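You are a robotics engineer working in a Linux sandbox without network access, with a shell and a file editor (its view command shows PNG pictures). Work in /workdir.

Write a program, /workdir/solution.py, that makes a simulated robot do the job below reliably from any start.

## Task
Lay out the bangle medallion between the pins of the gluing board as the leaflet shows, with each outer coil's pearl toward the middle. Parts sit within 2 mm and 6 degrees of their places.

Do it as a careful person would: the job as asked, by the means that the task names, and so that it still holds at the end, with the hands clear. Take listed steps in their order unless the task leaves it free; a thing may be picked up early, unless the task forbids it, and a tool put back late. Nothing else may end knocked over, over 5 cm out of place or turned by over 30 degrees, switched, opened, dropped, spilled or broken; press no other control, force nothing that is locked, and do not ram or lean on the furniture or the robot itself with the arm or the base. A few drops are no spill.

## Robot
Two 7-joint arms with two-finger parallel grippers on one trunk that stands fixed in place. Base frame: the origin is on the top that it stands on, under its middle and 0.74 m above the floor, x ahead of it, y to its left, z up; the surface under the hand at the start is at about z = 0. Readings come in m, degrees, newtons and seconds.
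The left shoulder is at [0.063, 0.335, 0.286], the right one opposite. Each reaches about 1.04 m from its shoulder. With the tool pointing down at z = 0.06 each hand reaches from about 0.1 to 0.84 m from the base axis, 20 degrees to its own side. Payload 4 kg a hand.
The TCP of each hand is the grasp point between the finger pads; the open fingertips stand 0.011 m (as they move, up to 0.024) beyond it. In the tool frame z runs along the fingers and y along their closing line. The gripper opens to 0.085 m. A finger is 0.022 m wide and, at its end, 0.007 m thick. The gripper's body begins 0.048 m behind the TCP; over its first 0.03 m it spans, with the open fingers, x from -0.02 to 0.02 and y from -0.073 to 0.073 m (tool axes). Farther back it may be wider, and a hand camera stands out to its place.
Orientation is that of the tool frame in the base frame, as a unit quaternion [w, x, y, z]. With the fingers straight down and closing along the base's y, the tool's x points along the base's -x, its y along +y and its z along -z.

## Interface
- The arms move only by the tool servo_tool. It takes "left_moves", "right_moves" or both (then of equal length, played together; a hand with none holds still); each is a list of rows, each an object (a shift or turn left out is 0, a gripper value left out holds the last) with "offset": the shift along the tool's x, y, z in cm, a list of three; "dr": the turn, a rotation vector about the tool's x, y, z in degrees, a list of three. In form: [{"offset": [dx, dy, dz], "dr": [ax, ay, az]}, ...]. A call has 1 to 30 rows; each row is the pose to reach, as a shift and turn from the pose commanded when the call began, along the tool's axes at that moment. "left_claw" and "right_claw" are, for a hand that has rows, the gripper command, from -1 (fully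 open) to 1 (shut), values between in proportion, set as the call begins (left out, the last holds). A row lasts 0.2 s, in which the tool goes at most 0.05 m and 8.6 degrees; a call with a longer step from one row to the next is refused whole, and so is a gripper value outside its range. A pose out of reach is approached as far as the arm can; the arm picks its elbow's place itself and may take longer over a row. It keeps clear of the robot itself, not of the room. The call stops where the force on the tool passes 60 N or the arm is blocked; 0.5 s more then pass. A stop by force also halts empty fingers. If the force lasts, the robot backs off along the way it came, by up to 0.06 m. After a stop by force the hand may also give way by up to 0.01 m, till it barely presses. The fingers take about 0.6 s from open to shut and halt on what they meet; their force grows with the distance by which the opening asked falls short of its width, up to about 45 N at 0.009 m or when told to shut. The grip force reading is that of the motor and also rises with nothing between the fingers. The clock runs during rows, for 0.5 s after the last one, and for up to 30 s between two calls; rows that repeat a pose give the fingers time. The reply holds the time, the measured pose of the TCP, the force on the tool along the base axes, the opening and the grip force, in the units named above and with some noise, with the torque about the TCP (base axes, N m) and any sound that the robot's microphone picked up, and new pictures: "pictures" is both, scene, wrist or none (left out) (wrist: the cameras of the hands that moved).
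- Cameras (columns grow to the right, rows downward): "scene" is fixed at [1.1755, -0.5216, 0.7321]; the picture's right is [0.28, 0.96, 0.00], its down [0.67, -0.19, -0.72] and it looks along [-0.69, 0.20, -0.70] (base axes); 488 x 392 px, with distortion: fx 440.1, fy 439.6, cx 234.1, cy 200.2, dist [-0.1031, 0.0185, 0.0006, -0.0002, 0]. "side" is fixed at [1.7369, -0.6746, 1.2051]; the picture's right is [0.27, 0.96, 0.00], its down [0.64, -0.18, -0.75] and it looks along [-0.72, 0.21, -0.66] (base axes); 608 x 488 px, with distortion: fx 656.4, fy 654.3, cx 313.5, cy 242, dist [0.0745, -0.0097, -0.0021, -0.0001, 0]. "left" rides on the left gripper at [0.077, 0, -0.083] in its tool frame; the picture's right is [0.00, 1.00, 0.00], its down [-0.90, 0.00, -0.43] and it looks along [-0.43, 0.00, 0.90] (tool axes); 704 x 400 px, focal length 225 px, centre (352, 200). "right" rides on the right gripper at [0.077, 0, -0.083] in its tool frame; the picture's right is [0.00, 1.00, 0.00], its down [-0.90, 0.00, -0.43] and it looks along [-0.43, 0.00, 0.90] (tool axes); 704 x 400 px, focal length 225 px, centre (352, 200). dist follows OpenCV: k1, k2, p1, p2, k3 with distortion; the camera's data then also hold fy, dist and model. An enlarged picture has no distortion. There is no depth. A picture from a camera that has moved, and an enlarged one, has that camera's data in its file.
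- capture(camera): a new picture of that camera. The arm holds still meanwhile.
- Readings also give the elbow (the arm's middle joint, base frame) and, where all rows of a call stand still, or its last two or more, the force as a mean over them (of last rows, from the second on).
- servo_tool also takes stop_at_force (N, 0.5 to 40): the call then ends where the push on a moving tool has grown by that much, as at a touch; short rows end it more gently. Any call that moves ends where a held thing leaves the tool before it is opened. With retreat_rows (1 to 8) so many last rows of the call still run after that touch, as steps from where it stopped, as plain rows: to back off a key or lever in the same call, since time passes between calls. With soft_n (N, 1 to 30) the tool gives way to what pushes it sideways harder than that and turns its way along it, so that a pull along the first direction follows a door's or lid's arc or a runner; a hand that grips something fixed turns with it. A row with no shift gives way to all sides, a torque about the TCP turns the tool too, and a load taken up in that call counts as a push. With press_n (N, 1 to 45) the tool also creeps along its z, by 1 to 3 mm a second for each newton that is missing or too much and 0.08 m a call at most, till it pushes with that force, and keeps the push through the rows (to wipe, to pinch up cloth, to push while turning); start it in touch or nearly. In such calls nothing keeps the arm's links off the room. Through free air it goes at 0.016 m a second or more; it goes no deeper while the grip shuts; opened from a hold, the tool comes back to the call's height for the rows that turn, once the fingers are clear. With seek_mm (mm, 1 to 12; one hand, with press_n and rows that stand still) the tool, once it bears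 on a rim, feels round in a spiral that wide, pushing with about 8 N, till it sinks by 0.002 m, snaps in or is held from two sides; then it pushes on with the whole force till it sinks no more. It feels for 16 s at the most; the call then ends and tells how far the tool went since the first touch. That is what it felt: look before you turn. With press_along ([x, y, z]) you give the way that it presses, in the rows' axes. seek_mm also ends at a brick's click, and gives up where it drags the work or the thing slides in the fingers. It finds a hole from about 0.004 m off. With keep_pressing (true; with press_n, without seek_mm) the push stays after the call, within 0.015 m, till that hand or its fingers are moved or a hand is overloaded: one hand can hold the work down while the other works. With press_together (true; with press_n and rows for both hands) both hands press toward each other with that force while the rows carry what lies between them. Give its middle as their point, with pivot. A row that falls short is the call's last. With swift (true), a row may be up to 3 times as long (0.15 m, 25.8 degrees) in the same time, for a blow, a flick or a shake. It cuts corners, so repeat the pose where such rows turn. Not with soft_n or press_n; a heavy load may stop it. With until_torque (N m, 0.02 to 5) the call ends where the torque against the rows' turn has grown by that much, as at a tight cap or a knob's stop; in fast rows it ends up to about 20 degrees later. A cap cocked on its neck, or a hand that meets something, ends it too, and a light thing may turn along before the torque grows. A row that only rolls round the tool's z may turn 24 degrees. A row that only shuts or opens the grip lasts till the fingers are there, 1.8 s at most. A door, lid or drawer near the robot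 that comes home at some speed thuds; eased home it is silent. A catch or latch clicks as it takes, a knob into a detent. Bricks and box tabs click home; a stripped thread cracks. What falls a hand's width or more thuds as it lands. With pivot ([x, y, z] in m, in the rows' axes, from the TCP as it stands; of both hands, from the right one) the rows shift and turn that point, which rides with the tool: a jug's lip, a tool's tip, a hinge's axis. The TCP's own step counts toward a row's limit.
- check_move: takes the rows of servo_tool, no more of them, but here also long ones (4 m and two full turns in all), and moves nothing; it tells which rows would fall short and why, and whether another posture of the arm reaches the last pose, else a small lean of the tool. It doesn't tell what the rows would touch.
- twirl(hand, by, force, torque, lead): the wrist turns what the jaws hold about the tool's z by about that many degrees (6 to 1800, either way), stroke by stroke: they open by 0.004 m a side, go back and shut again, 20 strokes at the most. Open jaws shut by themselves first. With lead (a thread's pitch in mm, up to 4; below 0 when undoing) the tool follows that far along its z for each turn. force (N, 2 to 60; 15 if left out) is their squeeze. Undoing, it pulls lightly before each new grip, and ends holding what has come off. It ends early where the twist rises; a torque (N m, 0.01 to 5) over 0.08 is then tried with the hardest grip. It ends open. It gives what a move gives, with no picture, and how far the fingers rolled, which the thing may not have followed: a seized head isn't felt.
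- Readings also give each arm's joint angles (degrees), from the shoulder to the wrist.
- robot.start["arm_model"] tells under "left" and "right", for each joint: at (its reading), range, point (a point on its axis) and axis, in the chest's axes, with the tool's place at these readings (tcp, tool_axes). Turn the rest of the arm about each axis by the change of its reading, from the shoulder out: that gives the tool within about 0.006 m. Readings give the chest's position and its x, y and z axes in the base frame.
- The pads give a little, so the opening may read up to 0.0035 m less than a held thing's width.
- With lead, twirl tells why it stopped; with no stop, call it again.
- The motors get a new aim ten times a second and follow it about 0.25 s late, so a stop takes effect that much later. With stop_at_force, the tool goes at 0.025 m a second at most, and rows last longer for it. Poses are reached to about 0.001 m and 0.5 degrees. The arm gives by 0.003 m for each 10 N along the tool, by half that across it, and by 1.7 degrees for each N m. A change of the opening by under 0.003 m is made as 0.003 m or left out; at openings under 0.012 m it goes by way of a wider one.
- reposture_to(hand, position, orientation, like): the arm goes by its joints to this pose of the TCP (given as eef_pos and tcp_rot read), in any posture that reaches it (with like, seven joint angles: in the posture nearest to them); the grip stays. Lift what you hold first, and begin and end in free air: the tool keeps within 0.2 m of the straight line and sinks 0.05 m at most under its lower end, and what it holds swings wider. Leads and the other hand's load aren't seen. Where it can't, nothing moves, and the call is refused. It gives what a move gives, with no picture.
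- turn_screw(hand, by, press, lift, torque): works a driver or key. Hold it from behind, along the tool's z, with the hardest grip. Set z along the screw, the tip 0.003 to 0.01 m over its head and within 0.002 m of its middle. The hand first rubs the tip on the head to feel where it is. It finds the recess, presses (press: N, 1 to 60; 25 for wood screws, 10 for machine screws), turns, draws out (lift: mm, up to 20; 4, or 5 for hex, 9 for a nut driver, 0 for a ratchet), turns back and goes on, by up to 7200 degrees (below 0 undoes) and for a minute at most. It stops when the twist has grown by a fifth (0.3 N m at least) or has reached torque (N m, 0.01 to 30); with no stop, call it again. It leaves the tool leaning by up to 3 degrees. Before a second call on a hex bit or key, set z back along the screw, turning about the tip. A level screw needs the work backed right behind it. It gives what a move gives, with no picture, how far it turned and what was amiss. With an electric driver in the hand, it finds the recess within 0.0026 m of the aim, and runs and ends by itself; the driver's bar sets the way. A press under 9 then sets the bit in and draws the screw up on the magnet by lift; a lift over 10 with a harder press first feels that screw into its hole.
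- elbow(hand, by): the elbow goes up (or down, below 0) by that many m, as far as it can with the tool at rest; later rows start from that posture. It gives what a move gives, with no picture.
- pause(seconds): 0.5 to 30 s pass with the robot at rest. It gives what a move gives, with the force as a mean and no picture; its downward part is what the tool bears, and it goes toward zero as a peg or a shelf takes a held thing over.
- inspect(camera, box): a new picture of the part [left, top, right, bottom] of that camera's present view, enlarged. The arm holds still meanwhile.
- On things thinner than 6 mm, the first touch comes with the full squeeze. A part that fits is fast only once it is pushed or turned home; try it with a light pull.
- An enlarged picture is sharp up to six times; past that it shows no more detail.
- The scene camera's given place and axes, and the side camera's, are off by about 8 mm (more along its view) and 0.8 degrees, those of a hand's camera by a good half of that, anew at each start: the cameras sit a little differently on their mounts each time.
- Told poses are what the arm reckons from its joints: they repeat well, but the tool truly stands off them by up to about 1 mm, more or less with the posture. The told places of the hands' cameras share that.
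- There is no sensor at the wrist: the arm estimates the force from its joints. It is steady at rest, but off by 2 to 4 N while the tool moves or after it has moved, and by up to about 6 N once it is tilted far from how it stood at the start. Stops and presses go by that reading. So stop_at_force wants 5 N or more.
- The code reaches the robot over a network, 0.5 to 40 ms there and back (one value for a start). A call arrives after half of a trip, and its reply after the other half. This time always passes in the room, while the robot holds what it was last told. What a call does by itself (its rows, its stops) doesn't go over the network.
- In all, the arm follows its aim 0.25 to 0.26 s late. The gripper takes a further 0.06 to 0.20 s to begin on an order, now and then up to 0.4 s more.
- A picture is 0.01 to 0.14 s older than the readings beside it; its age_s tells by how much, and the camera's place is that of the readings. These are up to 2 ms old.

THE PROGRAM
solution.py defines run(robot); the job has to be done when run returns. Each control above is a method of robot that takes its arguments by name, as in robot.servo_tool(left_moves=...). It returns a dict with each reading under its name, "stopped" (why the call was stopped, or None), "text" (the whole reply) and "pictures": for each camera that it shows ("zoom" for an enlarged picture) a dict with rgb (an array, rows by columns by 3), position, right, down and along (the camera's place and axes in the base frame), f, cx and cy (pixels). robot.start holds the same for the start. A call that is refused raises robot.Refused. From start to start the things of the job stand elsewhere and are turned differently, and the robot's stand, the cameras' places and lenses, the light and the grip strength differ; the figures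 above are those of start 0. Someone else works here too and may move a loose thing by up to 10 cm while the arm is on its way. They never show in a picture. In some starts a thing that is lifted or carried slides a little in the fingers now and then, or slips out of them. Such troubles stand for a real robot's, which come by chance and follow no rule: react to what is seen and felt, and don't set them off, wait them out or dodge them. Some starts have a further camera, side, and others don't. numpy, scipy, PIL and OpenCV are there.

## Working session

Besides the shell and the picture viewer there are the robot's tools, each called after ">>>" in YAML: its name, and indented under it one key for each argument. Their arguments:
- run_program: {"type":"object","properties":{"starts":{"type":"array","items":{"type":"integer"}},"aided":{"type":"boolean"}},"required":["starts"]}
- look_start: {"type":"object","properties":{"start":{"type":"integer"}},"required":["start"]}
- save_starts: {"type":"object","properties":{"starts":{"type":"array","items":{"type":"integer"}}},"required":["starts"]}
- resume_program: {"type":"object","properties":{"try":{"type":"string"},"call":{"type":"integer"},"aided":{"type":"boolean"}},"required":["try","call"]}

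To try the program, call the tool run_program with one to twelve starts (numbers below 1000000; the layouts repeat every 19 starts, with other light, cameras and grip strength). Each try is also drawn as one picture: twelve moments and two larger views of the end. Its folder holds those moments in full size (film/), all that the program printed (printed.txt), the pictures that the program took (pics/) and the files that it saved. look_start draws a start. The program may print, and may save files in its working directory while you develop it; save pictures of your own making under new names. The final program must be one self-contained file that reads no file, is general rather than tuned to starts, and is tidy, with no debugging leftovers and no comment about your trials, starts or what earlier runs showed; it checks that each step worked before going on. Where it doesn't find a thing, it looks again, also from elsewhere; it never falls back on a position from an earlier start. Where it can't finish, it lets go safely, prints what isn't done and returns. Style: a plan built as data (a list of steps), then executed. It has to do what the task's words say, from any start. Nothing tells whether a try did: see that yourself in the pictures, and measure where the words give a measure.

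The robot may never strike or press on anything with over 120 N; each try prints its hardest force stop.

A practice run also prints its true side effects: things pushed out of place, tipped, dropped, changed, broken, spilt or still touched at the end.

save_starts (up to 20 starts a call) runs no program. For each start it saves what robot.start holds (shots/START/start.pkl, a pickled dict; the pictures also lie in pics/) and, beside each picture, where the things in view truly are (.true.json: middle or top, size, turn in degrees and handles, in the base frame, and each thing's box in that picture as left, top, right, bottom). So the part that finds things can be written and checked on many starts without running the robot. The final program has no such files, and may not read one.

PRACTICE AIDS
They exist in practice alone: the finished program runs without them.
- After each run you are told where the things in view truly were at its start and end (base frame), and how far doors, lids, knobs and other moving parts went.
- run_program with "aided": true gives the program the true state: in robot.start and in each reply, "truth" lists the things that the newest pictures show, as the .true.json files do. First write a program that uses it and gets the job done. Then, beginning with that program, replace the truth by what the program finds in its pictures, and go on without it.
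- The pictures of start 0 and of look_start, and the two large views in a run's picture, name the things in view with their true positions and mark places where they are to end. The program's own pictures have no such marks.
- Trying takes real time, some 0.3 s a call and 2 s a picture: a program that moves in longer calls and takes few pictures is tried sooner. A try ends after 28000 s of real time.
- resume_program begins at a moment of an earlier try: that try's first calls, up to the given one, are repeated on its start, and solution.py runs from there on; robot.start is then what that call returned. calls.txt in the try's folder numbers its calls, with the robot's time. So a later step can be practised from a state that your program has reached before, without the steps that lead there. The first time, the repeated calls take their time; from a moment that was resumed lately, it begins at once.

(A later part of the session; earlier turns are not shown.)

View /workdir/dev/a.png

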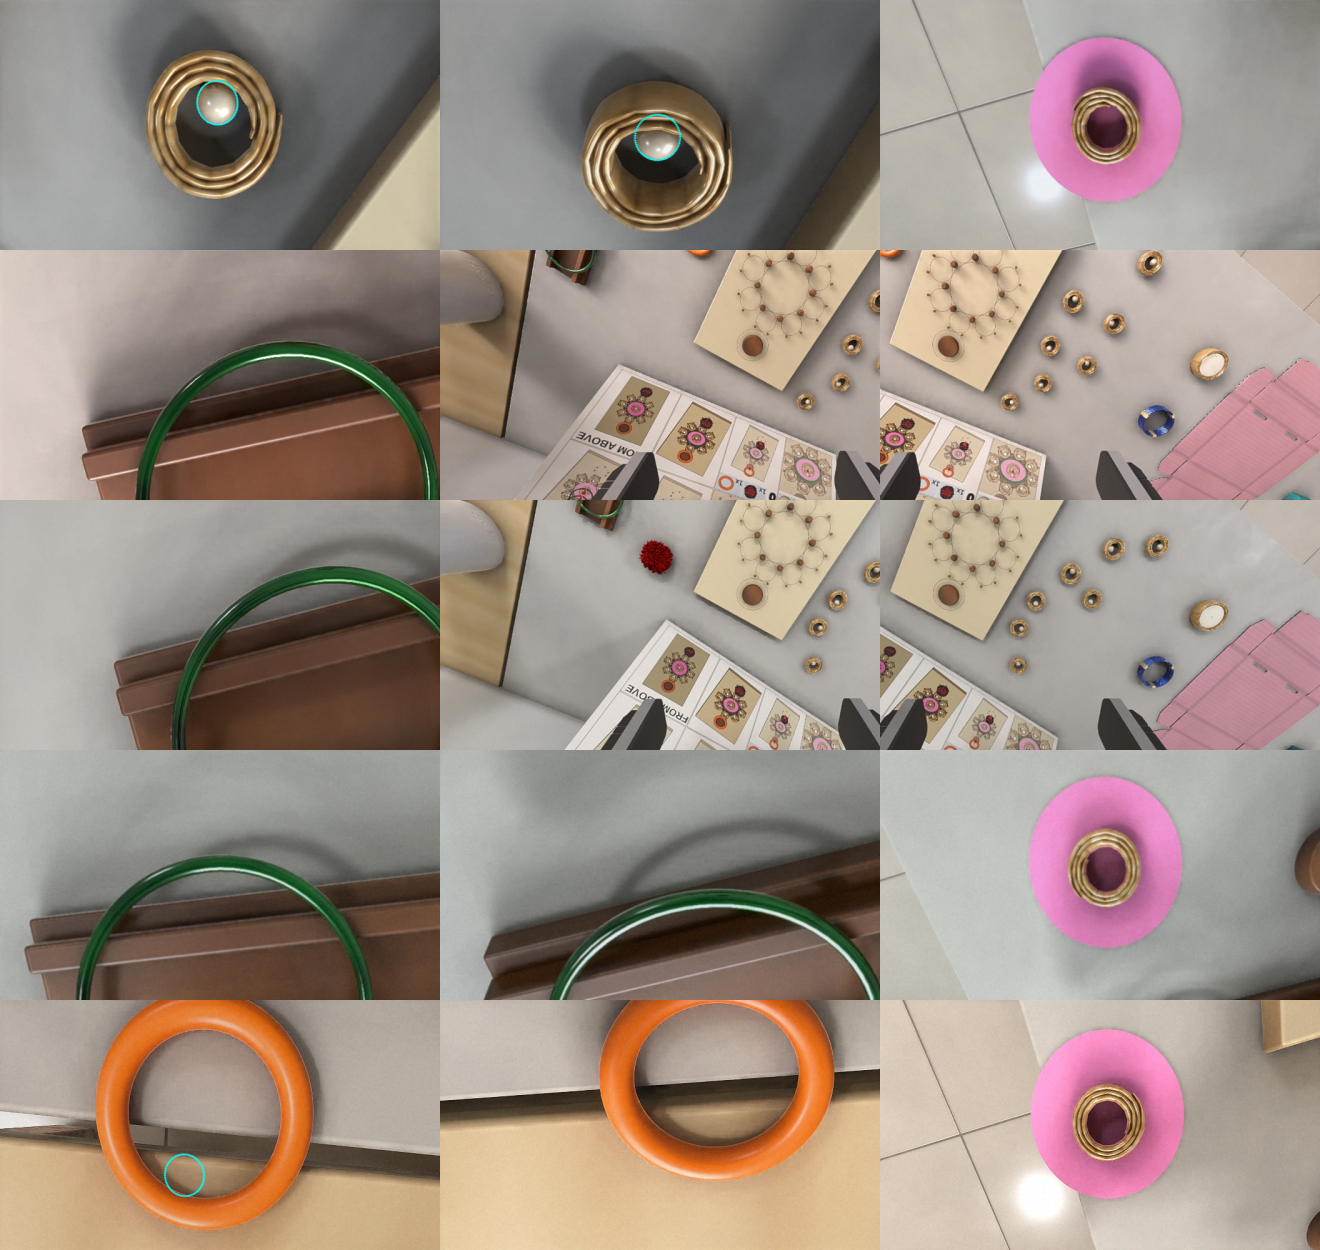

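```bash
cd /workdir; wc -l src/*.py; diff -r src dev/src_071; cat src/60_ground.py
```

```text
   19 src/00_head.py
   79 src/10_geometry.py
   96 src/20_view.py
   91 src/30_fit.py
   85 src/40_board.py
  227 src/45_parts.py
  212 src/50_arm.py
  118 src/60_ground.py
   46 src/70_plan.py
  736 src/80_job.py
 1709 total
diff -r src/60_ground.py dev/src_071/60_ground.py
103,107d102
< def under_leaflet(front, frame):
<     ahead, aside, _ = origin(inverse(front) @ frame)
<     return -LEAFLET_SIZE[0] < ahead < 0 and abs(aside) < LEAFLET_PRINT / 2
< 
< 
diff -r src/80_job.py dev/src_071/80_job.py
129,131c129
<         """Whether a part there would be none of those known, nor a piece of one, nor a drawing in the leaflet."""
<         if self.leaflet is not None and under_leaflet(self.leaflet[0], frame):
<             return False
---
>         """Whether a part there would be none of those known, nor a piece of one."""
320c318
<         yield from (frame for frame, _ in islice(self.sightings(step.kind), 12))
---
>         yield from (frame for frame, _ in islice(self.sightings(step.kind), 8))
323,324c321
<         """A loose part for the step, seen from close by; or None. A stray that can't be got at is passed over."""
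<         seat = self.board @ step.seat
---
>         """A loose part for the step, seen from close by; or None."""
328c325
<             if not part and step.kind is BANGLE and apart(lead, seat) < 9:
---
>             if not part and step.kind is BANGLE and apart(lead, self.board @ step.seat) < 9:
332,334c329,331
<             if part and part.kind is PEARL and origin(part.frame)[2] < BOARD_HEIGHT - 2:
<                 part = self.sound(part.frame, view)
<             if part and (self.refusals(part) < 5 or apart(part.frame, seat) < 9):
---
>             if part:
>                 if part.kind is PEARL and origin(part.frame)[2] < BOARD_HEIGHT - 2:
>                     part.frame = self.sound(part.frame, view)
340c337
<         """The pearl on its stand or on the table, whichever a second, slanting view bears out; None for a likeness."""
---
>         """A pearl's frame on its stand or on the table, whichever a second, slanting view bears out."""
345,348c342,344
<             if found and found.share > 0.65 and apart(found.frame, guess) < 3:
<                 return Part(PEARL, guess, traced=True)
<         found = locate(view, PEARL, pearl)
<         return Part(PEARL, pearl, traced=True) if found and found.share > 0.75 else None
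---
>             if found and apart(found.frame, guess) < 3:
>                 return guess
>         return pearl
# ---------------------------------------------------------------- obstacles

LEAFLET_SIZE = (193.0, 420.0, 265.0)    # depth, width and height as it stands
LEAFLET_PRINT = 400.0                   # the width of what is printed on it
LEAFLET_SLOPE = np.tan(np.radians(60))
WORK_HALF = 450.0                       # parts are sought this far from the board


class Relief:
    """A height map of what stands about a centre, each thing widened by a margin."""
    HALF = 650

    def __init__(self, centre, margin):
        self.corner, self.margin = np.asarray(centre)[:2] - self.HALF, margin
        self.heights = np.zeros((2 * self.HALF, 2 * self.HALF), np.float32)

    def add(self, frame, reach, height):
        """Raise the map to height(x, y), a function of the frame's coordinates, within reach of its origin."""
        middle, reach = origin(frame)[:2] - self.corner, reach + self.margin + 2
        low, high = np.clip([middle - reach, middle + reach], 0, 2 * self.HALF).astype(int)
        local = apply(inverse(level(origin(frame), yaw_of(frame))),
                      lattice(np.arange(low[0], high[0]), np.arange(low[1], high[1]), [0]) + [*self.corner, 0])
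        window = self.heights[low[0]:high[0], low[1]:high[1]]
        np.maximum(window, height(local[:, 0], local[:, 1]).reshape(window.shape), out=window)

    def add_post(self, frame, radius, height):
        self.add(frame, radius, lambda x, y: (np.hypot(x, y) < radius + self.margin) * (origin(frame)[2] + height))

    def add_block(self, frame, half, height):
        self.add(frame, np.hypot(*half), lambda x, y: (origin(frame)[2] + height) * (
            (np.abs(x) < half[0] + self.margin) & (np.abs(y) < half[1] + self.margin)))

    def add_leaflet(self, front, doubt):
        depth, width, height = LEAFLET_SIZE
        ahead, reach = 2 + 5 * self.margin, width / 2 + (3 + doubt / 2) * self.margin
        self.add(front, np.hypot(depth + ahead, reach), lambda x, y: np.clip(
            (ahead - x) * LEAFLET_SLOPE, 0, height + ahead) * ((x > -depth - ahead) & (np.abs(y) < reach)))

    def gap(self, frames, points):
        """For each frame, the least height of its points over the map."""
        placed = apply(frames, points)
        cells = np.clip(np.rint(placed[..., :2] - self.corner).astype(int), 0, 2 * self.HALF - 1)
        return (placed[..., 2] - self.heights[cells[..., 0], cells[..., 1]]).min(-1)


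def box_skin(spacing, *spans):
    points = lattice(*(np.linspace(low, high, int((high - low) / spacing) + 2) for low, high in spans))
    return points[((points == points.min(0)) | (points == points.max(0))).any(1)]


HAND_BODY = np.vstack([
    box_skin(22, (30, 100), (-20, 20), (-118, -77)), box_skin(22, (30, 78), (-50, 50), (-165, -130)),
    box_skin(22, (-60, -30), (-25, 25), (-130, -80)),
    *(45 * toward(np.arange(0, 360, 30.0)) + depth * Z for depth in range(-340, -70, 22))])


def hand_skin(closed, opened):
    """Points on the hand, in the tool frame, that cover its fingers from one opening to the other."""
    tip, pad = fingertip(closed), (-PAD_HALF, PAD_HALF)
    finger = np.vstack([box_skin(3, pad, (closed / 2, opened / 2 + 7), (tip - 7, tip)),
                        box_skin(5, pad, (closed / 2, opened / 2 + 7), (-20, tip - 10)),
                        box_skin(4, (-8, 8), (opened / 2 + 10, opened / 2 + 13.5), (-20, tip - 7)),
                        box_skin(14, (-14, 14), (closed / 2, opened / 2 + 24), (-40, -20)),
                        box_skin(20, (-20, 20), (closed / 2, opened / 2 + 33), (-60, -40)),
                        box_skin(20, (-20, 20), (0, min(opened / 2 + 43, 73)), (-100, -60))])
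    return np.vstack([finger, finger * [1, -1, 1], HAND_BODY])


def stereo_points(first, second):
    """The places of the features that two views share."""
    finder = cv2.SIFT_create(contrastThreshold=0.02)
    features = [finder.detectAndCompute(cv2.cvtColor(view.rgb, cv2.COLOR_RGB2GRAY), None) for view in (first, second)]
    if min(len(keys) for keys, _ in features) < 2:
        return np.zeros((0, 3))
    pairs = np.array([(*features[0][0][best.queryIdx].pt, *features[1][0][best.trainIdx].pt)
                      for best, other in cv2.BFMatcher().knnMatch(features[0][1], features[1][1], 2)
                      if best.distance < 0.8 * other.distance]).reshape(-1, 4)
    rays, other_rays, base = first.rays(pairs[:, :2]), second.rays(pairs[:, 2:]), origin(second.camera - first.camera)
    normals = np.cross(rays, other_rays)
    ranges = (np.cross(base, other_rays) * normals).sum(1) / (length(normals) ** 2 + 1e-12)
    agree = np.abs((unit(np.cross(base, rays)) * other_rays).sum(1)) < 0.005
    return (origin(first.camera) + ranges[:, None] * rays)[agree & (ranges > 100) & (ranges < 800)]


def find_leaflet(points):
    """The frame of the middle of the leaning sheet's foot, x pointing out of it, and its doubt sideways; or None."""
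    points = points[(points[:, 2] > 25) & (points[:, 2] < LEAFLET_SIZE[2])]
    if len(points) < 25:
        return None
    yaws = np.arange(0, 360, 0.5)
    fronts = toward(yaws) @ points.T + points[:, 2] / LEAFLET_SLOPE
    support = np.array([(np.abs(row - row[:, None]) < 5).sum(1) for row in fronts])
    best, example = np.unravel_index(support.argmax(), support.shape)
    on_sheet = np.abs(fronts[best] - fronts[best, example]) < 7
    along = points[on_sheet] @ toward(yaws[best] + 90)
    along = along[np.abs(along - np.median(along)) < 0.75 * LEAFLET_SIZE[1]]
    if len(along) < 25:
        return None
    middle = [np.median(fronts[best, on_sheet]), (along.max() + along.min()) / 2, 0]
    return about(Z, yaws[best]) @ pose(middle), max(LEAFLET_PRINT - np.ptp(along), 0) / 2


def under_leaflet(front, frame):
    ahead, aside, _ = origin(inverse(front) @ frame)
    return -LEAFLET_SIZE[0] < ahead < 0 and abs(aside) < LEAFLET_PRINT / 2


def find_rest(view, bangle):
    """The frame of the dark bar under a bangle, x along it; None if it lies on none."""
    frames = lattice(np.arange(-90, 90, 2), np.arange(-20, 21, 2))
    frames = level([*origin(bangle)[:2], 0], frames[:, 0]) @ pose(np.outer(frames[:, 1], Y))
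    left, bar, right = (
        np.nan_to_num(view.colours(apply(frames, lattice(np.arange(-39, 40, 6), across, [7]))) @ BRIGHT,
                      nan=5).mean(1) for across in ((27, 30, 36), (-23, -20, 0, 20, 23), (-27, -30, -36)))
    contrast = (left + right) / 2 - bar - np.abs(left - right) / 4
    return frames[contrast.argmax()] if contrast.max() > 0.35 else None
```

```bash
cd /workdir; cat src/80_job.py
```

```text
# ---------------------------------------------------------------- the work

class Job:
    def __init__(self, robot):
        self.robot = robot
        self.arm = self.board = self.leaflet = None
        self.views = []     # those of the last survey
        self.rests, self.stands, self.loose = [], [], []
        self.fallen = []    # where a part that has left the fingers may lie
        self.laid, self.doubtful = [], set()    # steps; the doubtful ones lie only near their seats
        self.held = None    # a Part whose frame is given in the tool's
        self.grips = []     # the tool poses at which the present step has taken hold so far
        self.awkward = []   # the places at which it has found parts that it can't get at
        self.tumbled = False    # whether its part has fallen, and is one that may then lie on its side or its head
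        self.pushed = False     # whether its last remedy for a caught bangle was a push
        self.handled = False    # whether a part has been moved since the review began

    # ------------------------------------------------------------ getting ready

    def prepare(self):
        """Find the board, give the work to the nearer arm, calibrate its camera and survey the table."""
        pictures = self.robot.start["pictures"].values()
        guesses = sorted((spot_board(View(picture), (400, 0), 900, 2.0) for picture in pictures), key=lambda g: -g[0])
        arms = [Arm(self.robot, side) for side in ("left", "right")]
        for _, self.board in guesses:
            self.arm, idle = sorted(arms, key=lambda arm: length(arm.shoulder - origin(self.board)))
            try:
                idle.park()
                self.arm.lift(LOOK_HEIGHT)
                self.arm.sweep(tool_pose([*origin(self.board)[:2], LOOK_HEIGHT], self.outward() + 90))
                self.arm.home = self.arm.reading("joint angles")
                self.seek_board()
                self.calibrate()
                self.survey()
                return
            except Setback as setback:
                print(f"Getting ready: {setback}.")
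        raise Setback("the work can't be made out")

    def outward(self):
        return bearing(origin(self.board) - self.arm.shoulder)

    def seek_board(self):
        """Find the board roughly. With parts on it its two ends look alike, and then the lesser turn counts."""
        for twist in (90, 270):
            self.travel(self.arm.viewpoint(origin(self.board), 330, self.outward() + twist, ahead=12), opening=WIDEST)
            score, board = spot_board(self.arm.look(), origin(self.board), 300, 1.0)
            if score > (0.3 if self.laid else 0.55):
                reverse = self.laid and abs(yaw_of(inverse(self.board) @ board)) > 90
                self.board = board @ about(Z, 180 if reverse else 0)
                return
        raise Setback("the gluing board isn't in sight")

    def look_over_board(self):
        """Measure the board's place from above, from more sides where the light is poor; seek it if it has moved."""
        for _ in range(2):
            best = Fit(self.board, 0, 0)
            for twist in (None, 90, 270):
                view = best.share < 0.62 and self.look_down_at(self.board, 125, twist=twist)
                if view:
                    best = max(best, refit_board(view, self.board, self.taken()), key=lambda found: found.share)
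            if best.share > 0.4:
                self.board = level(origin(best.frame), yaw_of(best.frame))
                return
            self.seek_board()
        raise Setback("the board's marks can't be made out")

    def calibrate(self):
        """Look at the board from all round to learn how the camera sits on the hand."""
        arm, sightings = self.arm, []
        for twist, tilt in ((90, 0), (135, -25), (180, 0), (225, 20), (270, 0)):
            arm.sweep(arm.viewpoint(origin(self.board), 200, self.outward() + twist, tilt, 10))
            view = arm.look(origin(self.board), 85)
            found = refit_board(view, self.board)
            if found.count > 120:
                sightings.append((view.told, inverse(view.camera) @ found.frame))
                arm.mount, self.board = solve_mount(sightings)
                patch = apply(found.frame, lattice(*[np.arange(-20, 21, 4)] * 2, [0]))
                colour = np.nanmedian(view.colours(patch[None])[0], 0)
                arm.cast = arm.cast + colour - colour.mean() - CREAM
        if len(sightings) < 4:
            raise Setback("the board's marks can't be made out")

    def survey(self):
        """Map the leaflet, the holders and the loose parts from above the board."""
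        arm, middle, views, points = self.arm, origin(self.board) * [1, 1, 0], [], []
        arm.move(raised(arm.tool, 30), pace=15, opening=WIDEST)
        for twist, shifts in ((270, (-1, 1)), (90, (1, -1))):
            heading, pair = self.outward() + twist, []
            for shift in shifts:
                aside = shift * toward(self.outward())
                self.travel(arm.viewpoint(middle + 50 * aside, 400, heading))
                pair.append(arm.look())
                views.append(arm.look(middle + 200 * aside + 130 * toward(heading), 210))
            points.append(stereo_points(*pair))
        if self.leaflet is None:
            points = np.vstack(points)
            self.leaflet = find_leaflet(points[length(points[:, :2] - middle[:2]) < WORK_HALF + 100])
        self.views, self.loose = views, [part for part in self.loose if part.traced]
        for kind in dict.fromkeys(step.kind for step in PLAN):
            missing = (sum(step.kind is kind and step not in self.laid for step in PLAN)
                       - sum(part.kind is kind for part in self.loose))
            for frame, view in islice(self.sightings(kind), max(missing, 0)):
                self.note(Part(kind, frame), view)

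    def sightings(self, kind):
        """The frames at which the last survey may show a part not yet known, likeliest first, each with its view."""
        screen, given = self.relief(0), []
        finds = [(score + 0.15 * (height == BOARD_HEIGHT) + 0.1 * (height == STAND_HEIGHT), frame, view)
                 for view in self.views for height in kind.levels
                 for score, frame in spot(view, kind, level([*origin(self.board)[:2], height]), WORK_HALF, 1.25)]
        for _, frame, view in sorted(finds, key=lambda find: -find[0]):
            sight = np.linspace(origin(frame) + 25 * Z, origin(view.camera), 40)
            if (self.may_lie(frame) and self.is_new(kind, frame) and screen.gap(np.eye(4), sight) > 0
                    and all(apart(frame, other) > 14 for other in given)):
                given.append(frame)
                yield frame, view

    def taken(self):
        """Where the parts lie, in the board's frame."""
        return [step.seat for step in self.laid] + [inverse(self.board) @ part.frame for part in self.loose]

    def may_lie(self, frame):
        """Whether a frame has the board's height just where it is over the board."""
        local = origin(inverse(self.board) @ frame)
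        return (np.abs(local[:2]) < BOARD_HALF).all() == (origin(frame)[2] > BOARD_HEIGHT - 1)

    def is_new(self, kind, frame):
        """Whether a part there would be none of those known, nor a piece of one, nor a drawing in the leaflet."""
        if self.leaflet is not None and under_leaflet(self.leaflet[0], frame):
            return False
        alike = {COIL: (COIL, CENTRE), PEARL: (PEARL, COIL)}.get(kind, (kind,))
        loose = [part.frame for part in self.loose if part.kind in alike]
        laid = [self.board @ step.seat for step in self.laid if step.kind in alike]
        on_top = 0.65 * kind.body[0][1] + 0.15 * lean_of(frame)
        return (all(apart(frame, other) > 0.7 * kind.radius + 12 for other in loose)
                and all(apart(frame, other) > 12 or origin(frame - other)[2] > on_top for other in laid))

    def note(self, part, view):
        """Enter a loose part, and the holder that it lies on."""
        self.loose.append(part)
        if part.kind is PEARL and part.traced:
            self.stands = [other for other in self.stands if apart(other, part.frame) > 16]
            if abs(origin(part.frame)[2] - STAND_HEIGHT) < 2:
                self.stands.append(level([*origin(part.frame)[:2], 0]))
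        rest = find_rest(view, part.frame) if part.kind is BANGLE else None
        if rest is not None:
            self.rests = [other for other in self.rests if apart(other, rest) > 40] + [rest]

    def relief(self, margin, without=None):
        relief = Relief(origin(self.board), margin)
        relief.add_block(self.board, BOARD_HALF, 0)
        relief.add_post(pose(self.arm.shoulder), 55, 0)
        for x, y, radius, height in PINS:
            relief.add_post(self.board @ pose((x, y, 0)), radius, height)
        for stand in self.stands:
            relief.add_post(stand, 14, STAND_HEIGHT)
        for rest in self.rests:
            relief.add_block(rest, (60, 25), 7)
            for side in (-1, 1):
                relief.add_block(rest @ pose(17 * side * Y), (60, 3), REST_HEIGHT)
        for part in self.loose + [Part(step.kind, self.board @ step.seat) for step in self.laid]:
            for radius, height in part.kind.body if part is not without else ():
                relief.add_post(part.frame, radius, height)
        if self.leaflet is not None:
            relief.add_leaflet(*self.leaflet)
        return relief

    # ------------------------------------------------------------ moving about

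    def travel(self, goal, **options):
        """Move through free air, by way of another pose if something stands in the straight way."""
        self.arm.straighten()
        arm, start, relief = self.arm, self.arm.tool, self.relief(2)
        widths = (arm.opening, options.get("opening", arm.opening))
        skin = hand_skin(min(widths), max(widths))
        if self.held:
            skin = np.vstack([skin, apply(self.held.frame, circle(self.held.kind.radius, 16).points)])
        room = min(6, relief.gap(start, skin) - 1, relief.gap(goal, skin) - 1)

        def clear(first, second):
            poses = arm.path(first, second, 10)
            return arm.spans(poses[:-1]).all() and relief.gap(poses, skin).min() > room

        pace = 25 if self.held else 40
        if not clear(start, goal):
            straight = arm.path(start, goal, 10)
            shifts = pose(lattice(*[np.arange(-150, 151, 50)] * 2, (0, 25, 70, 150)))
            stops = np.concatenate([shifts @ end for end in (start, straight[len(straight) // 2], goal)])
            detours = length(origin(stops - start)) + length(origin(stops - goal)) + origin(stops)[:, 2]
            usable = arm.spans(stops) & (relief.gap(stops, skin) > room)
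            stop = next((stop for stop in stops[usable][np.argsort(detours[usable])]
                         if clear(start, stop) and clear(stop, goal)), None)
            if stop is None:
                raise Setback("there is no clear way")
            arm.sweep(stop, pace)
        arm.sweep(goal, pace, **options)

    def go_over(self, frame, slant=3, twist=None):
        """Bring the camera close over a frame, as near that slant and twist as there is room for; whether there is."""
        arm = self.arm
        heading, tilt, distance = lattice(np.arange(0, 360, 10), np.arange(-50, 21, 10), (165, 200, 250, 320)).T
        tools = arm.viewpoint(origin(frame), distance, heading, tilt, np.clip(slant - tilt, 3, max(slant, 30)))
        astray = np.abs(arm.twist_of(tools) - (twist or arm.twist_of(arm.tool)))
        cost = arm.strain(tools) + distance / 25 + astray / (15 if twist else 60)
        cost[self.relief(4).gap(tools, hand_skin(30, WIDEST)) < 15] = np.inf
        if np.isfinite(cost.min()):
            self.travel(tools[cost.argmin()], opening=WIDEST)
        return np.isfinite(cost.min())

    def look_down_at(self, frame, radius, slant=3, twist=None):
        return self.arm.look(origin(frame), radius) if self.go_over(frame, slant, twist) else None

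    def hover(self, tool):
        """The pose straight above at which the hand and its load pass over the work."""
        lowest = apply(tool, hand_skin(0, 0))[:, 2].min()
        if self.held:
            lowest = min(lowest, origin(tool @ self.held.frame)[2])
        return raised(tool, max(CARRY_HEIGHT - lowest, 12))

    # ------------------------------------------------------------ choosing poses

    def releases(self, step, held, reliefs):
        """The tool poses that leave a part held like this on its seat, and their costs."""
        seats = self.board @ step.seat @ about(Z, np.arange(0, 360, 360 if step.keyed else 7.5))
        tools = seats @ inverse(held)
        skin = hand_skin(step.kind.width, step.kind.width + RELEASE_ROOM)
        drop, wary_drop = (np.maximum(1.0 - relief.gap(tools, skin), 0.4) for relief in reliefs)
        tools = raised(tools, drop)
        cost = self.arm.strain(tools) + (drop + 0.2 * wary_drop) * (2 if step.keyed else 0.2)
        return tools, np.where(drop < LONGEST_DROP, cost, np.inf)

    def grips_on(self, part):
        """The tool poses that could take the part, were it alone, and their costs."""
        arm, kind = self.arm, part.kind
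        heading, tilt, aside, depth = lattice(
            np.arange(0, 360, 5), np.arange(-55, 46, 5), np.linspace(-1, 1, 9), (0.75, 1, 1.4, 1.8)).T
        wobbly = kind is COIL and lean_of(part.frame) > 5
        cost = 3 * aside ** 2 + 8 * np.abs(depth - (1.8 if wobbly else 1))
        aside, depth = aside * (PAD_HALF - 0.8 * kind.bite), depth * kind.bite
        contact = np.column_stack([aside, 0 * tilt, fingertip(kind.width) - depth])
        tools = tool_pose(origin(part.frame @ pose(kind.waist * Z)), heading, tilt) @ pose(-contact)
        cost += arm.strain(tools) + np.abs(arm.twist_of(tools) - arm.twist_of(arm.tool)) / 120
        averted, askew = (part.frame[:3, 2] @ -tools[:, :3, :2]).T    # its face, from the camera and from the pads
        cost += 60 * np.abs(askew) + np.maximum(tilt / 3, 0 if kind.ball else 20 * averted).clip(0)
        for earlier in self.grips:
            cost += 8 * (apart(tools, earlier) < 30) * (np.abs(wrapped(heading - heading_of(earlier))) < 20)
        corners = apply(inverse(part.frame) @ tools, lattice([-PAD_HALF, PAD_HALF], [0], [fingertip(kind.width)]))
        usable = np.isfinite(cost + arm.strain(raised(tools, 40))) & (corners[..., 2].min(1) >= kind.lowest)
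        return tools[usable], cost[usable]

    def refusals(self, part):
        """How often the present step has found no room for the fingers at this part."""
        return sum(apart(part.frame, place) < 10 for place in self.awkward)

    def choose_grip(self, step, part):
        """The tool pose and the opening that take the part best, given what stands about it and where it has to go."""
        tools, plain_cost = self.grips_on(part)
        daring = 0.4 * min(self.refusals(part), 3)
< truncated lines 260-427 >
...         if height < 1.5 and apart(arm.tool, goal) < 1.5 and turn < 2 and arm.settle(goal):
                break
            if height < 7:
                arm.move(raised(arm.aim, 10 - height), pace=10)
            arm.move(raised(goal, 10), pace=10)
            arm.settle(raised(goal, 10))
            if not arm.lower(goal):
                arm.move(raised(arm.tool, 8), pace=10)
        else:
            raise Setback("it doesn't go down between the pins")
        return self.let_go(self.board @ step.seat)

    def let_go(self, landing):
        """Open the fingers and lift them; gives the part, which counts as loose at its landing place."""
        part = Part(self.held.kind, landing, traced=True)
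        self.arm.set_opening(part.kind.width + RELEASE_ROOM)
        self.held = None
        self.loose.append(part)
        self.arm.move(self.hover(self.arm.aim), pace=8)
        return part

    def turn_over(self, step, part):
        """Bring a coil that lies on its face to a corner of the board; turn it there onto its edge, then its foot."""
        arm, (back, forth), opening = self.arm, QUARTER_TURN, COIL.width + APPROACHES[0][0]

        def hold(height, tilt):
            return tool_pose(np.multiply.outer(height, Z), 0, tilt) @ pose(-PIVOT)

        def tip(spot):
            arm.move(spot @ hold(2 * EDGE_HOLD, forth), pace=3)
            if not arm.lower(spot @ hold(EDGE_HOLD, forth)):
                raise Setback("it doesn't go down on the board")

        seats = (pose(CORNERS)[:, None] @ about(Z, np.arange(0, 360, 10))).reshape(-1, 4, 4)
        swings = self.board @ seats[:, None] @ hold(np.linspace(FACE_HOLD, EDGE_HOLD, 7), np.linspace(back, forth, 7))
        room = self.relief(MARGINS[-1], part).gap(swings, hand_skin(COIL.width, opening)).min(1)
        cost = np.where(room > 0, arm.strain(swings).max(1), np.inf)
        if np.isinf(cost.min()):
            raise Setback("there is no room to turn it over")
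        corner = replace(step, seat=seats[cost.argmin()] @ MIRROR, keyed=False)
        self.pick(corner, part)
        self.travel(self.hover(self.choose_release(corner)))
        part = self.set_down(corner)
        lying = part.frame @ MIRROR
        standing = lying @ pose(5 * X)
        self.travel(self.hover(lying @ hold(FACE_HOLD, 0)), opening=opening)
        arm.move(self.hover(lying @ hold(FACE_HOLD, back)))
        self.take(part, lying @ hold(FACE_HOLD, back))
        tip(lying)
        # While the hand swings back, its fingers stay on both sides of the coil, so that it can't roll away.
        arm.set_opening(COIL.width + RELEASE_ROOM)
        for tilt in np.linspace(forth, back, 4)[1:]:
            arm.move(standing @ hold(EDGE_HOLD, tilt), pace=1.5)
        arm.grasp(COIL.width, COIL.force)
        arm.move(raised(arm.aim, EDGE_HOLD), pace=5)
        tip(standing)
        self.let_go(standing)

    def near_bangle(self, step, part, opening):
        """Bring the hand over a caught bangle and update its frame by the board; gives the bearing down to its seat."""
        lying = inverse(self.board) @ part.frame
        self.travel(tool_pose(origin(self.board) + 65 * Z, self.outward() + 180), opening=opening)
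        self.check_board(step)
        part.frame = self.board @ lying
        return bearing(origin(self.board @ step.seat - part.frame) + 25 * part.frame[:3, 2])

    def push_bangle(self, step, part):
        """Push a bangle that leans on a pin or a coil from within, up over those below it, till it falls home."""
        arm, downhill = self.arm, self.near_bangle(step, part, CENTRE.width + 4.5)
        lying = inverse(self.board) @ part.frame
        slack = np.sqrt(BANGLE_BORE ** 2 - (arm.opening / 2 + 7) ** 2) - PAD_HALF
        depth = max(origin(lying)[2] - BANGLE_BORE * np.sin(np.radians(lean_of(lying))) - 1, DISC + 1)
        middles = tool_pose(origin(self.board) + (depth + fingertip(arm.opening)) * Z, downhill + np.array([0, 180]))
        shift, climb = apart(lying, step.seat), max(origin(step.seat)[2] + 1 - depth, 0)
        beyond, rise = np.transpose([(-3 - shift, 0), (-shift, 0), (-shift / 2, climb / 2), (0, climb), (2.3, climb)])
        push = (pose(np.outer(slack + beyond, toward(downhill)) + np.outer(rise, Z))
                @ middles[arm.strain(middles).argmin()])
        self.travel(self.hover(push[0]))
        if arm.lower(push[0]):
            arm.follow(push[1:], stop_at_force=8)
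            arm.move(raised(push[0], climb), pace=3)
        arm.move(self.hover(arm.aim), pace=8)

    def lift_bangle(self, step, part):
        """Spread the fingers inside a bangle that is caught, lift it free and set it level on its seat."""
        spread = 2 * (np.sqrt(BANGLE_BORE ** 2 - PAD_HALF ** 2) - 7)
        arm, downhill = self.arm, self.near_bangle(step, part, spread - 7)
        seat = pose(origin(self.board @ step.seat))
        holds = tool_pose(fingertip(spread) * Z, downhill + np.array([0, 180]))
        hold = holds[arm.strain(seat @ holds).argmin()]
        depth = origin(self.board)[2] + max(origin(step.seat)[2] + 1.5, DISC + 3.5)
        grip = raised(part.frame, depth - origin(part.frame)[2]) @ about(Z, -yaw_of(part.frame)) @ hold
        self.travel(self.hover(grip))
        if arm.lower(grip):
            arm.set_opening(spread + 4)
            arm.move(raised(arm.aim, 6), pace=3)
            arm.move(raised(seat @ hold, 8), pace=3)
            arm.lower(raised(seat @ hold, 1.2))
            arm.set_opening(spread - 6)
        arm.move(self.hover(arm.aim), pace=8)

    def roll_pearl(self, step, part):
        """Roll a pearl to the middle of its coil, under the edge of one tilted fingertip."""
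        arm, miss = self.arm, origin(inverse(self.board @ step.seat) @ part.frame) * [1, 1, 0]
        way = ROLL_HEIGHT * Z + np.outer(np.linspace(1, -1, 5), miss * min(1, 3.5 / length(miss)))
        edge = np.array([-PAD_HALF, ROLL_OPENING / 2 + 3.5, fingertip(ROLL_OPENING)])

        def stroke():
            return tool_pose(apply(self.board @ step.seat, way), self.outward() + 180, -32) @ pose(-edge)

        self.travel(self.hover(stroke()[0]), opening=ROLL_OPENING)
        self.check_board(step)
        arm.move(raised(stroke()[0], 7), pace=10)
        arm.settle(raised(stroke()[0], 7))
        if arm.lower(stroke()[0]):
            arm.follow(stroke()[1:])
        arm.move(raised(arm.aim, 4), pace=1)
        arm.move(self.hover(arm.aim), pace=8)

    def right(self, step):
        """Bring a fallen pompom to its seat and turn it there, hold by hold, till its foot is hidden; gives it."""
        for _ in range(7):
            part, seat = self.find(step), self.board @ step.seat
            if apart(part.frame, seat) < 20:
                middle = pose(origin(part.frame) + POMPOM.waist * Z)
                views = [self.look_down_at(middle, 30, slant, twist) for slant, twist in ALL_ROUND]
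                foot = find_foot(filter(None, views), origin(middle))
                if foot is None:
                    self.tumbled = False
                    return part
                lean = min(np.degrees(np.arctan2(length(foot[:2]), -foot[2])), WIDEST_TURN)
                part.frame = middle @ about(toward(bearing(foot) - 90), lean) @ pose(-POMPOM.waist * Z)
            self.pick(step, part)
            self.place(replace(step, seat=raised(step.seat, 5))).frame = self.board @ step.seat
            self.arm.move(raised(self.arm.aim, 20), pace=10)
        raise Setback("it doesn't come to stand on its foot")

    def pinch(self, step):
        """Shut the fingers lightly about the seat from two sides; that centres a fluffy part better than sight can."""
        arm, kind = self.arm, step.kind

        def around(turn):
            middle = origin(self.board @ step.seat) + (kind.waist - 5 + fingertip(kind.width)) * Z
            return tool_pose(middle, self.outward() + turn)

        for turn in (135, 225):
            self.travel(self.hover(around(turn)), opening=kind.width + 24)
            self.check_board(step)
            if arm.lower(around(turn)):
                arm.set_opening(kind.width + 1)
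                arm.set_opening(kind.width + 14)
            arm.move(self.hover(arm.aim), pace=8)

    def measure(self, step, part):
        """Measure a part that lies about its seat against the board; whether it is seen there."""
        if step.kind is BANGLE:
            views, guess = [], inverse(self.board) @ part.frame
            for twist in sorted((90, 270), key=lambda twist: abs(twist - self.arm.twist_of(self.arm.tool))):
                view = self.look_down_at(self.board @ step.seat, 45, 30, twist)
                if not view:
                    return False
                self.check_board(step)
                view.told = inverse(self.board) @ view.told
                views.append(view)
            found = top_bangle(views, step.seat, guess)
        else:
            if step.kind.ball:
                self.go_over(self.board @ step.seat)
            self.check_board(step)
            found = self.behold(step.kind, part.frame)
        if found:
            part.frame = self.board @ found.frame if step.kind is BANGLE else found.frame
        return bool(found)

    def attempt(self, step, lenience):
        """One try at a step; gives the part and whether it is then seen on its seat."""
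        def done():
            return self.measure(step, part) and seated(step, self.board, part.frame, lenience)

        part = self.right(step) if self.tumbled else self.find(step)
        if np.linalg.det(part.frame) < 0:
            self.turn_over(step, part)
            return part, False
        close = apart(part.frame, self.board @ step.seat) < 9
        if close and done():
            return part, True
        self.handled = True
        if close and step.kind is BANGLE:
            self.pushed = not self.pushed and apart(part.frame, self.board @ step.seat) < 4
            (self.push_bangle if self.pushed else self.lift_bangle)(step, part)
        elif close and step.kind is PEARL:
            self.roll_pearl(step, part)
        elif not (close and step.pinched):
            self.pick(step, part)
            part = self.place(step)
        if step.pinched:
            self.pinch(step)
        part.frame = self.board @ step.seat
        return part, done()

    def recover(self):
        """Get the hand up and empty after a setback."""
        arm, held = self.arm, self.held
        trail = arm.trail[::-2]
        arm.follow(arm.path(arm.aim, raised(arm.aim, 4), 4))
        if held and not arm.holds:
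            self.held, self.tumbled = None, held.kind is POMPOM
            for tool in trail:
                below = level(origin(tool @ held.frame) * [1, 1, 0])
                if all(apart(below, other) > 10 for other in self.fallen):
                    self.fallen.append(raised(below, 0 if self.may_lie(below) else BOARD_HEIGHT))
        arm.straighten()
        arm.move(self.hover(arm.aim), pace=10)
        if self.held:
            self.travel(self.hover(self.grips[-1]))
            arm.lower(raised(self.grips[-1], 0.5))
            self.let_go(arm.tool @ held.frame)

    def work(self, step, leniences):
        """Carry out a step, judging each result by the next lenience; after a setback, take stock and start afresh."""
        self.grips, self.awkward, self.tumbled, self.pushed = [], [], False, False
        setbacks, shaken = 0, False
        while leniences and setbacks < MOST_SETBACKS:
            try:
                if shaken:
                    self.recover()
                    self.look_over_board()
                if shaken and setbacks > 1:
                    self.survey()
                shaken = False
                part, done = self.attempt(step, leniences[0])
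                if done:
                    return self.enter(step, part)
                print(f"{step.name}: it doesn't lie on its seat yet.")
                leniences = leniences[1:]
            except (Setback, self.robot.Refused) as setback:
                print(f"{step.name}: {setback}.")
                setbacks, shaken = setbacks + 1, True
        self.recover()
        part = self.find(step)
        if apart(part.frame, self.board @ step.seat) > 9:
            raise Setback(f"the {step.name} can't be laid")
        self.enter(step, part)
        self.doubtful.add(step)

    def enter(self, step, part):
        self.loose.remove(part)
        self.laid.append(step)
        self.doubtful.discard(step)

    def review(self):
        """Look at each part again and put it right if need be; whether all could be left as it was."""
        self.handled = False
        self.look_over_board()
        for step in PLAN:
            if not step.covered and step not in self.doubtful:
                self.laid.remove(step)
                self.loose.append(Part(step.kind, self.board @ step.seat, traced=True))
                self.work(step, (step.leeway, *MENDING))
        return not self.handled

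    def retire(self):
        """Let go of what is held and take the hand clear of the work."""
        try:
            self.recover()
            self.travel(tool_pose([*origin(self.board)[:2], 200], self.outward() + 180), opening=WIDEST)
        except (Setback, self.robot.Refused) as setback:
            print(f"The hand can't be taken clear: {setback}.")


def steadied(frame, earlier):
    """A part's new frame, its turn averaged with the earlier one where the change is within what pictures can tell."""
    turn = yaw_of(inverse(earlier) @ frame)
    return frame @ about(Z, -turn / 2) if abs(turn) < 4.5 else frame


def grounded(kind, frame):
    """A part's frame, brought halfway to the height that it must have if it lies flat at one of its levels."""
    misses = origin(frame)[2] - np.array(kind.levels)
    miss = misses[np.abs(misses).argmin()]
    return raised(frame, -0.5 * miss) if abs(miss) < 2 and lean_of(frame) < 3 else frame


def seated(step, board, frame, lenience):
    """Whether a part lies on its seat: within the step's own limits at lenience 0, within the task's at 1."""
    miss = inverse(board @ step.seat) @ frame
    misses = (apart(miss, pose()), abs(origin(miss)[2]), lean_of(miss), abs(yaw_of(miss)) * step.keyed)
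    limits = np.array([step.play, step.rise, 4.5, 3.5])
    return bool((misses < limits + lenience * (TOLERANCES - limits)).all())


def run(robot):
    job = Job(robot)
    try:
        job.prepare()
        for step in PLAN:
            if step.kind.elusive:
                job.seek(step)
        for step in PLAN:
            job.work(step, LAYING)
        for _ in range(2):
            if job.review():
                break
    except (Setback, robot.Refused) as setback:
        print(f"Stopping: {setback}.")
    job.retire()
    left = [step.name for step in PLAN if step not in job.laid or step in job.doubtful]
    print(f"Not done, or not seen to be: {', '.join(left)}." if left else "The medallion is laid out.")
```

```bash
cd /workdir; sed -n 255,430p src/80_job.py
```

```text
    def choose_grip(self, step, part):
        """The tool pose and the opening that take the part best, given what stands about it and where it has to go."""
        tools, plain_cost = self.grips_on(part)
        daring = 0.4 * min(self.refusals(part), 3)
        close, near, wide = (self.relief(margin - daring, part) for margin in MARGINS)
        least, best, width = np.inf, None, part.kind.width
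        for room, surcharge in APPROACHES:
            cost, skin = plain_cost + surcharge, hand_skin(width, width + room)
            for batch in np.array_split(np.argsort(cost), len(cost) // 100 + 1):
                if not len(batch) or cost[batch[0]] >= least:
                    break
                lack = np.maximum(0.5 - close.gap(tools[batch], skin), 0)
                cost[batch] += np.where(lack > part.kind.graze, np.inf, 10 * lack)
                for relief, penalty in ((near, 5), (wide, 3)):
                    cost[batch] += np.where(relief.gap(tools[batch], skin) < 0.5, penalty, 0)
                for index in batch[cost[batch] < least]:
                    held = inverse(tools[index]) @ part.frame
                    total = cost[index] + self.releases(step, held, (close, near))[1].min()
                    if total < least:
                        least, best = total, (tools[index], width + room)
        if best is None:
            self.awkward.append(part.frame)
            raise Setback("the fingers can't get at it")
        return best

    def choose_release(self, step):
        tools, cost = self.releases(step, self.held.frame, [self.relief(margin) for margin in MARGINS[:2]])
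        cost = cost + np.abs(self.arm.twist_of(tools) - self.arm.twist_of(self.arm.tool)) / 60
        if np.isinf(cost.min()):
            raise Setback("it can't be set down as it is held")
        return tools[cost.argmin()]

    # ------------------------------------------------------------ one step

    def make_out(self, view, kind, near, doubt):
        """A loose part of this kind near a frame, at whatever height and lean it lies; or None."""
        guesses = [level([*origin(near)[:2], height]) for height in kind.levels]
        guesses = [near] + [guess for guess in guesses if self.may_lie(guess)]
        if kind is COIL:
            guesses = [guess @ face for guess in (*guesses, *guesses[-1] @ TUMBLES) for face in (np.eye(4), MIRROR)]
        fits, new = [], []
        for found in filter(None, (locate(view, kind, guess, doubt) for guess in guesses)):
            fits.append(found)
            new.append(self.is_new(kind, found.frame))
            if new[-1] and found.share > 0.93:
                break
        best = [found for found, is_new in zip(fits, new) if is_new and all(
            other.count <= found.count or apart(other.frame, found.frame) > 12 for other in fits)]
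        return Part(kind, best_fit(best).frame, traced=True) if best else None

    def leads(self, step):
        """Places to seek the step's part: where it fell or was last seen, then those that a new survey shows."""
        def preference(part):
            return self.refusals(part), not part.traced, apart(part.frame, self.board @ step.seat)

        def known():
            for part in sorted((part for part in self.loose if part.kind is step.kind), key=preference):
                self.loose.remove(part)
                yield part.frame

        fallen, self.fallen = self.fallen, []
        yield from fallen or islice(known(), 1)
        self.survey()
        yield from known()
        yield from (frame for frame, _ in islice(self.sightings(step.kind), 12))

    def seek(self, step):
        """A loose part for the step, seen from close by; or None. A stray that can't be got at is passed over."""
        seat = self.board @ step.seat
        for lead in self.leads(step):
            view = self.look_down_at(lead, step.kind.radius + 22, step.kind.slant)
            part = view and self.make_out(view, step.kind, lead, 14)
            if not part and step.kind is BANGLE and apart(lead, seat) < 9:
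                # In one view, the bangles below may outshine one that is caught on them.
                stacked = Part(BANGLE, lead, traced=True)
                part = self.measure(step, stacked) and stacked
            if part and part.kind is PEARL and origin(part.frame)[2] < BOARD_HEIGHT - 2:
                part = self.sound(part.frame, view)
            if part and (self.refusals(part) < 5 or apart(part.frame, seat) < 9):
                self.note(part, view)
                return part
        return None

    def sound(self, pearl, view):
        """The pearl on its stand or on the table, whichever a second, slanting view bears out; None for a likeness."""
        other, sight = self.look_down_at(pearl, 25, 30), origin(pearl - view.camera) + PEARL.waist * Z
        for height in (STAND_HEIGHT, 0) if other else ():
            guess = pose(sight * (height - origin(pearl)[2]) / sight[2]) @ pearl
            found = locate(other, PEARL, guess)
            if found and found.share > 0.65 and apart(found.frame, guess) < 3:
                return Part(PEARL, guess, traced=True)
        found = locate(view, PEARL, pearl)
        return Part(PEARL, pearl, traced=True) if found and found.share > 0.75 else None

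    def find(self, step):
        part = self.seek(step)
        if not part:
            raise Setback(f"no loose {step.kind.name} is in sight")
        return part

    def behold(self, kind, frame):
        """The part at about that frame, seen from where the hand is; or None."""
        view = self.arm.look(origin(frame @ pose(kind.waist * Z)), kind.radius + 8)
        found = locate(view, kind, frame)
        leans = LEANS if kind is COIL and not (found and found.share > 0.85) else ()
        return best_fit([found, *(locate(view, kind, frame @ lean) for lean in leans)])

    def pick(self, step, part):
        arm, kind = self.arm, part.kind
        for _ in range(3):
            (grip, opening), planned = self.choose_grip(step, part), part.frame
            try:
                self.travel(self.hover(grip), opening=opening)
            except Setback:
                self.grips.append(grip)
                raise
            found = self.behold(kind, planned)
            if not found:
                part.traced = False
                self.grips.append(grip)
                raise Setback("it is no longer where it was")
            part.frame = grounded(kind, steadied(found.frame, planned))
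            if length(origin(part.frame - planned)) < 2.5 and length(turn_of(inverse(planned) @ part.frame)) < 5:
                break
        self.take(part, pose(origin(part.frame - planned)) @ grip)

    def take(self, part, grip):
        """Lower the open fingers to a grip, shut them on the part and lift it."""
        arm, opening = self.arm, self.arm.opening
        self.grips.append(grip)
        if not arm.lower(grip):
            raise Setback("the fingers met something")
        arm.grasp(part.kind.width, part.kind.force)
        if not arm.holds:
            arm.set_opening(opening)
            raise Setback("the fingers closed on nothing")
        self.held = Part(part.kind, inverse(arm.tool) @ part.frame)
        self.loose.remove(part)
        arm.move(self.hover(arm.aim), pace=10)

    def check_hold(self):
        """See how the part sits in the fingers now. For a ball in their shade or a face turned away, feel has to do."""
        frame = self.arm.tool @ self.held.frame
        found = self.arm.holds and self.behold(self.held.kind, frame)
        averted = unit(LENS - origin(self.held.frame)) @ self.held.frame[:3, 2] < 0.65
        if found:
            self.held.frame = inverse(self.arm.tool) @ steadied(found.frame, frame)
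        elif not (self.arm.holds and (self.held.kind.ball or averted)):
            raise Setback("it isn't to be seen in the fingers")

    def check_board(self, step):
        """Measure the board's place about a seat anew, in this posture of the arm."""
        view = self.arm.look(apply(self.board, [0.7 * origin(step.seat)])[0], 85)
        curves = board_curves(view, self.board, self.taken())
        found = fit([view], curves, self.board, (1.5, 0.7, 0.15, 0.7), (2.5, 1.5, 1, 0.7))
        if found.share < 0.2:
            raise Setback("the board isn't where it was")
        self.board = level(origin(found.frame), yaw_of(found.frame))

    def place(self, step):
        self.travel(self.hover(self.choose_release(step)))
        self.check_board(step)
        return self.set_down(step)

    def set_down(self, step):
        """Lower the held part onto the seat below, correcting for how it sits in the fingers, and let go of it."""
        arm = self.arm
        for _ in range(5):
            self.check_hold()
            goal = self.choose_release(step)
            height, turn = origin(arm.tool - goal)[2], length(turn_of(inverse(goal) @ arm.tool))
            if height < 1.5 and apart(arm.tool, goal) < 1.5 and turn < 2 and arm.settle(goal):
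                break
            if height < 7:
                arm.move(raised(arm.aim, 10 - height), pace=10)
```

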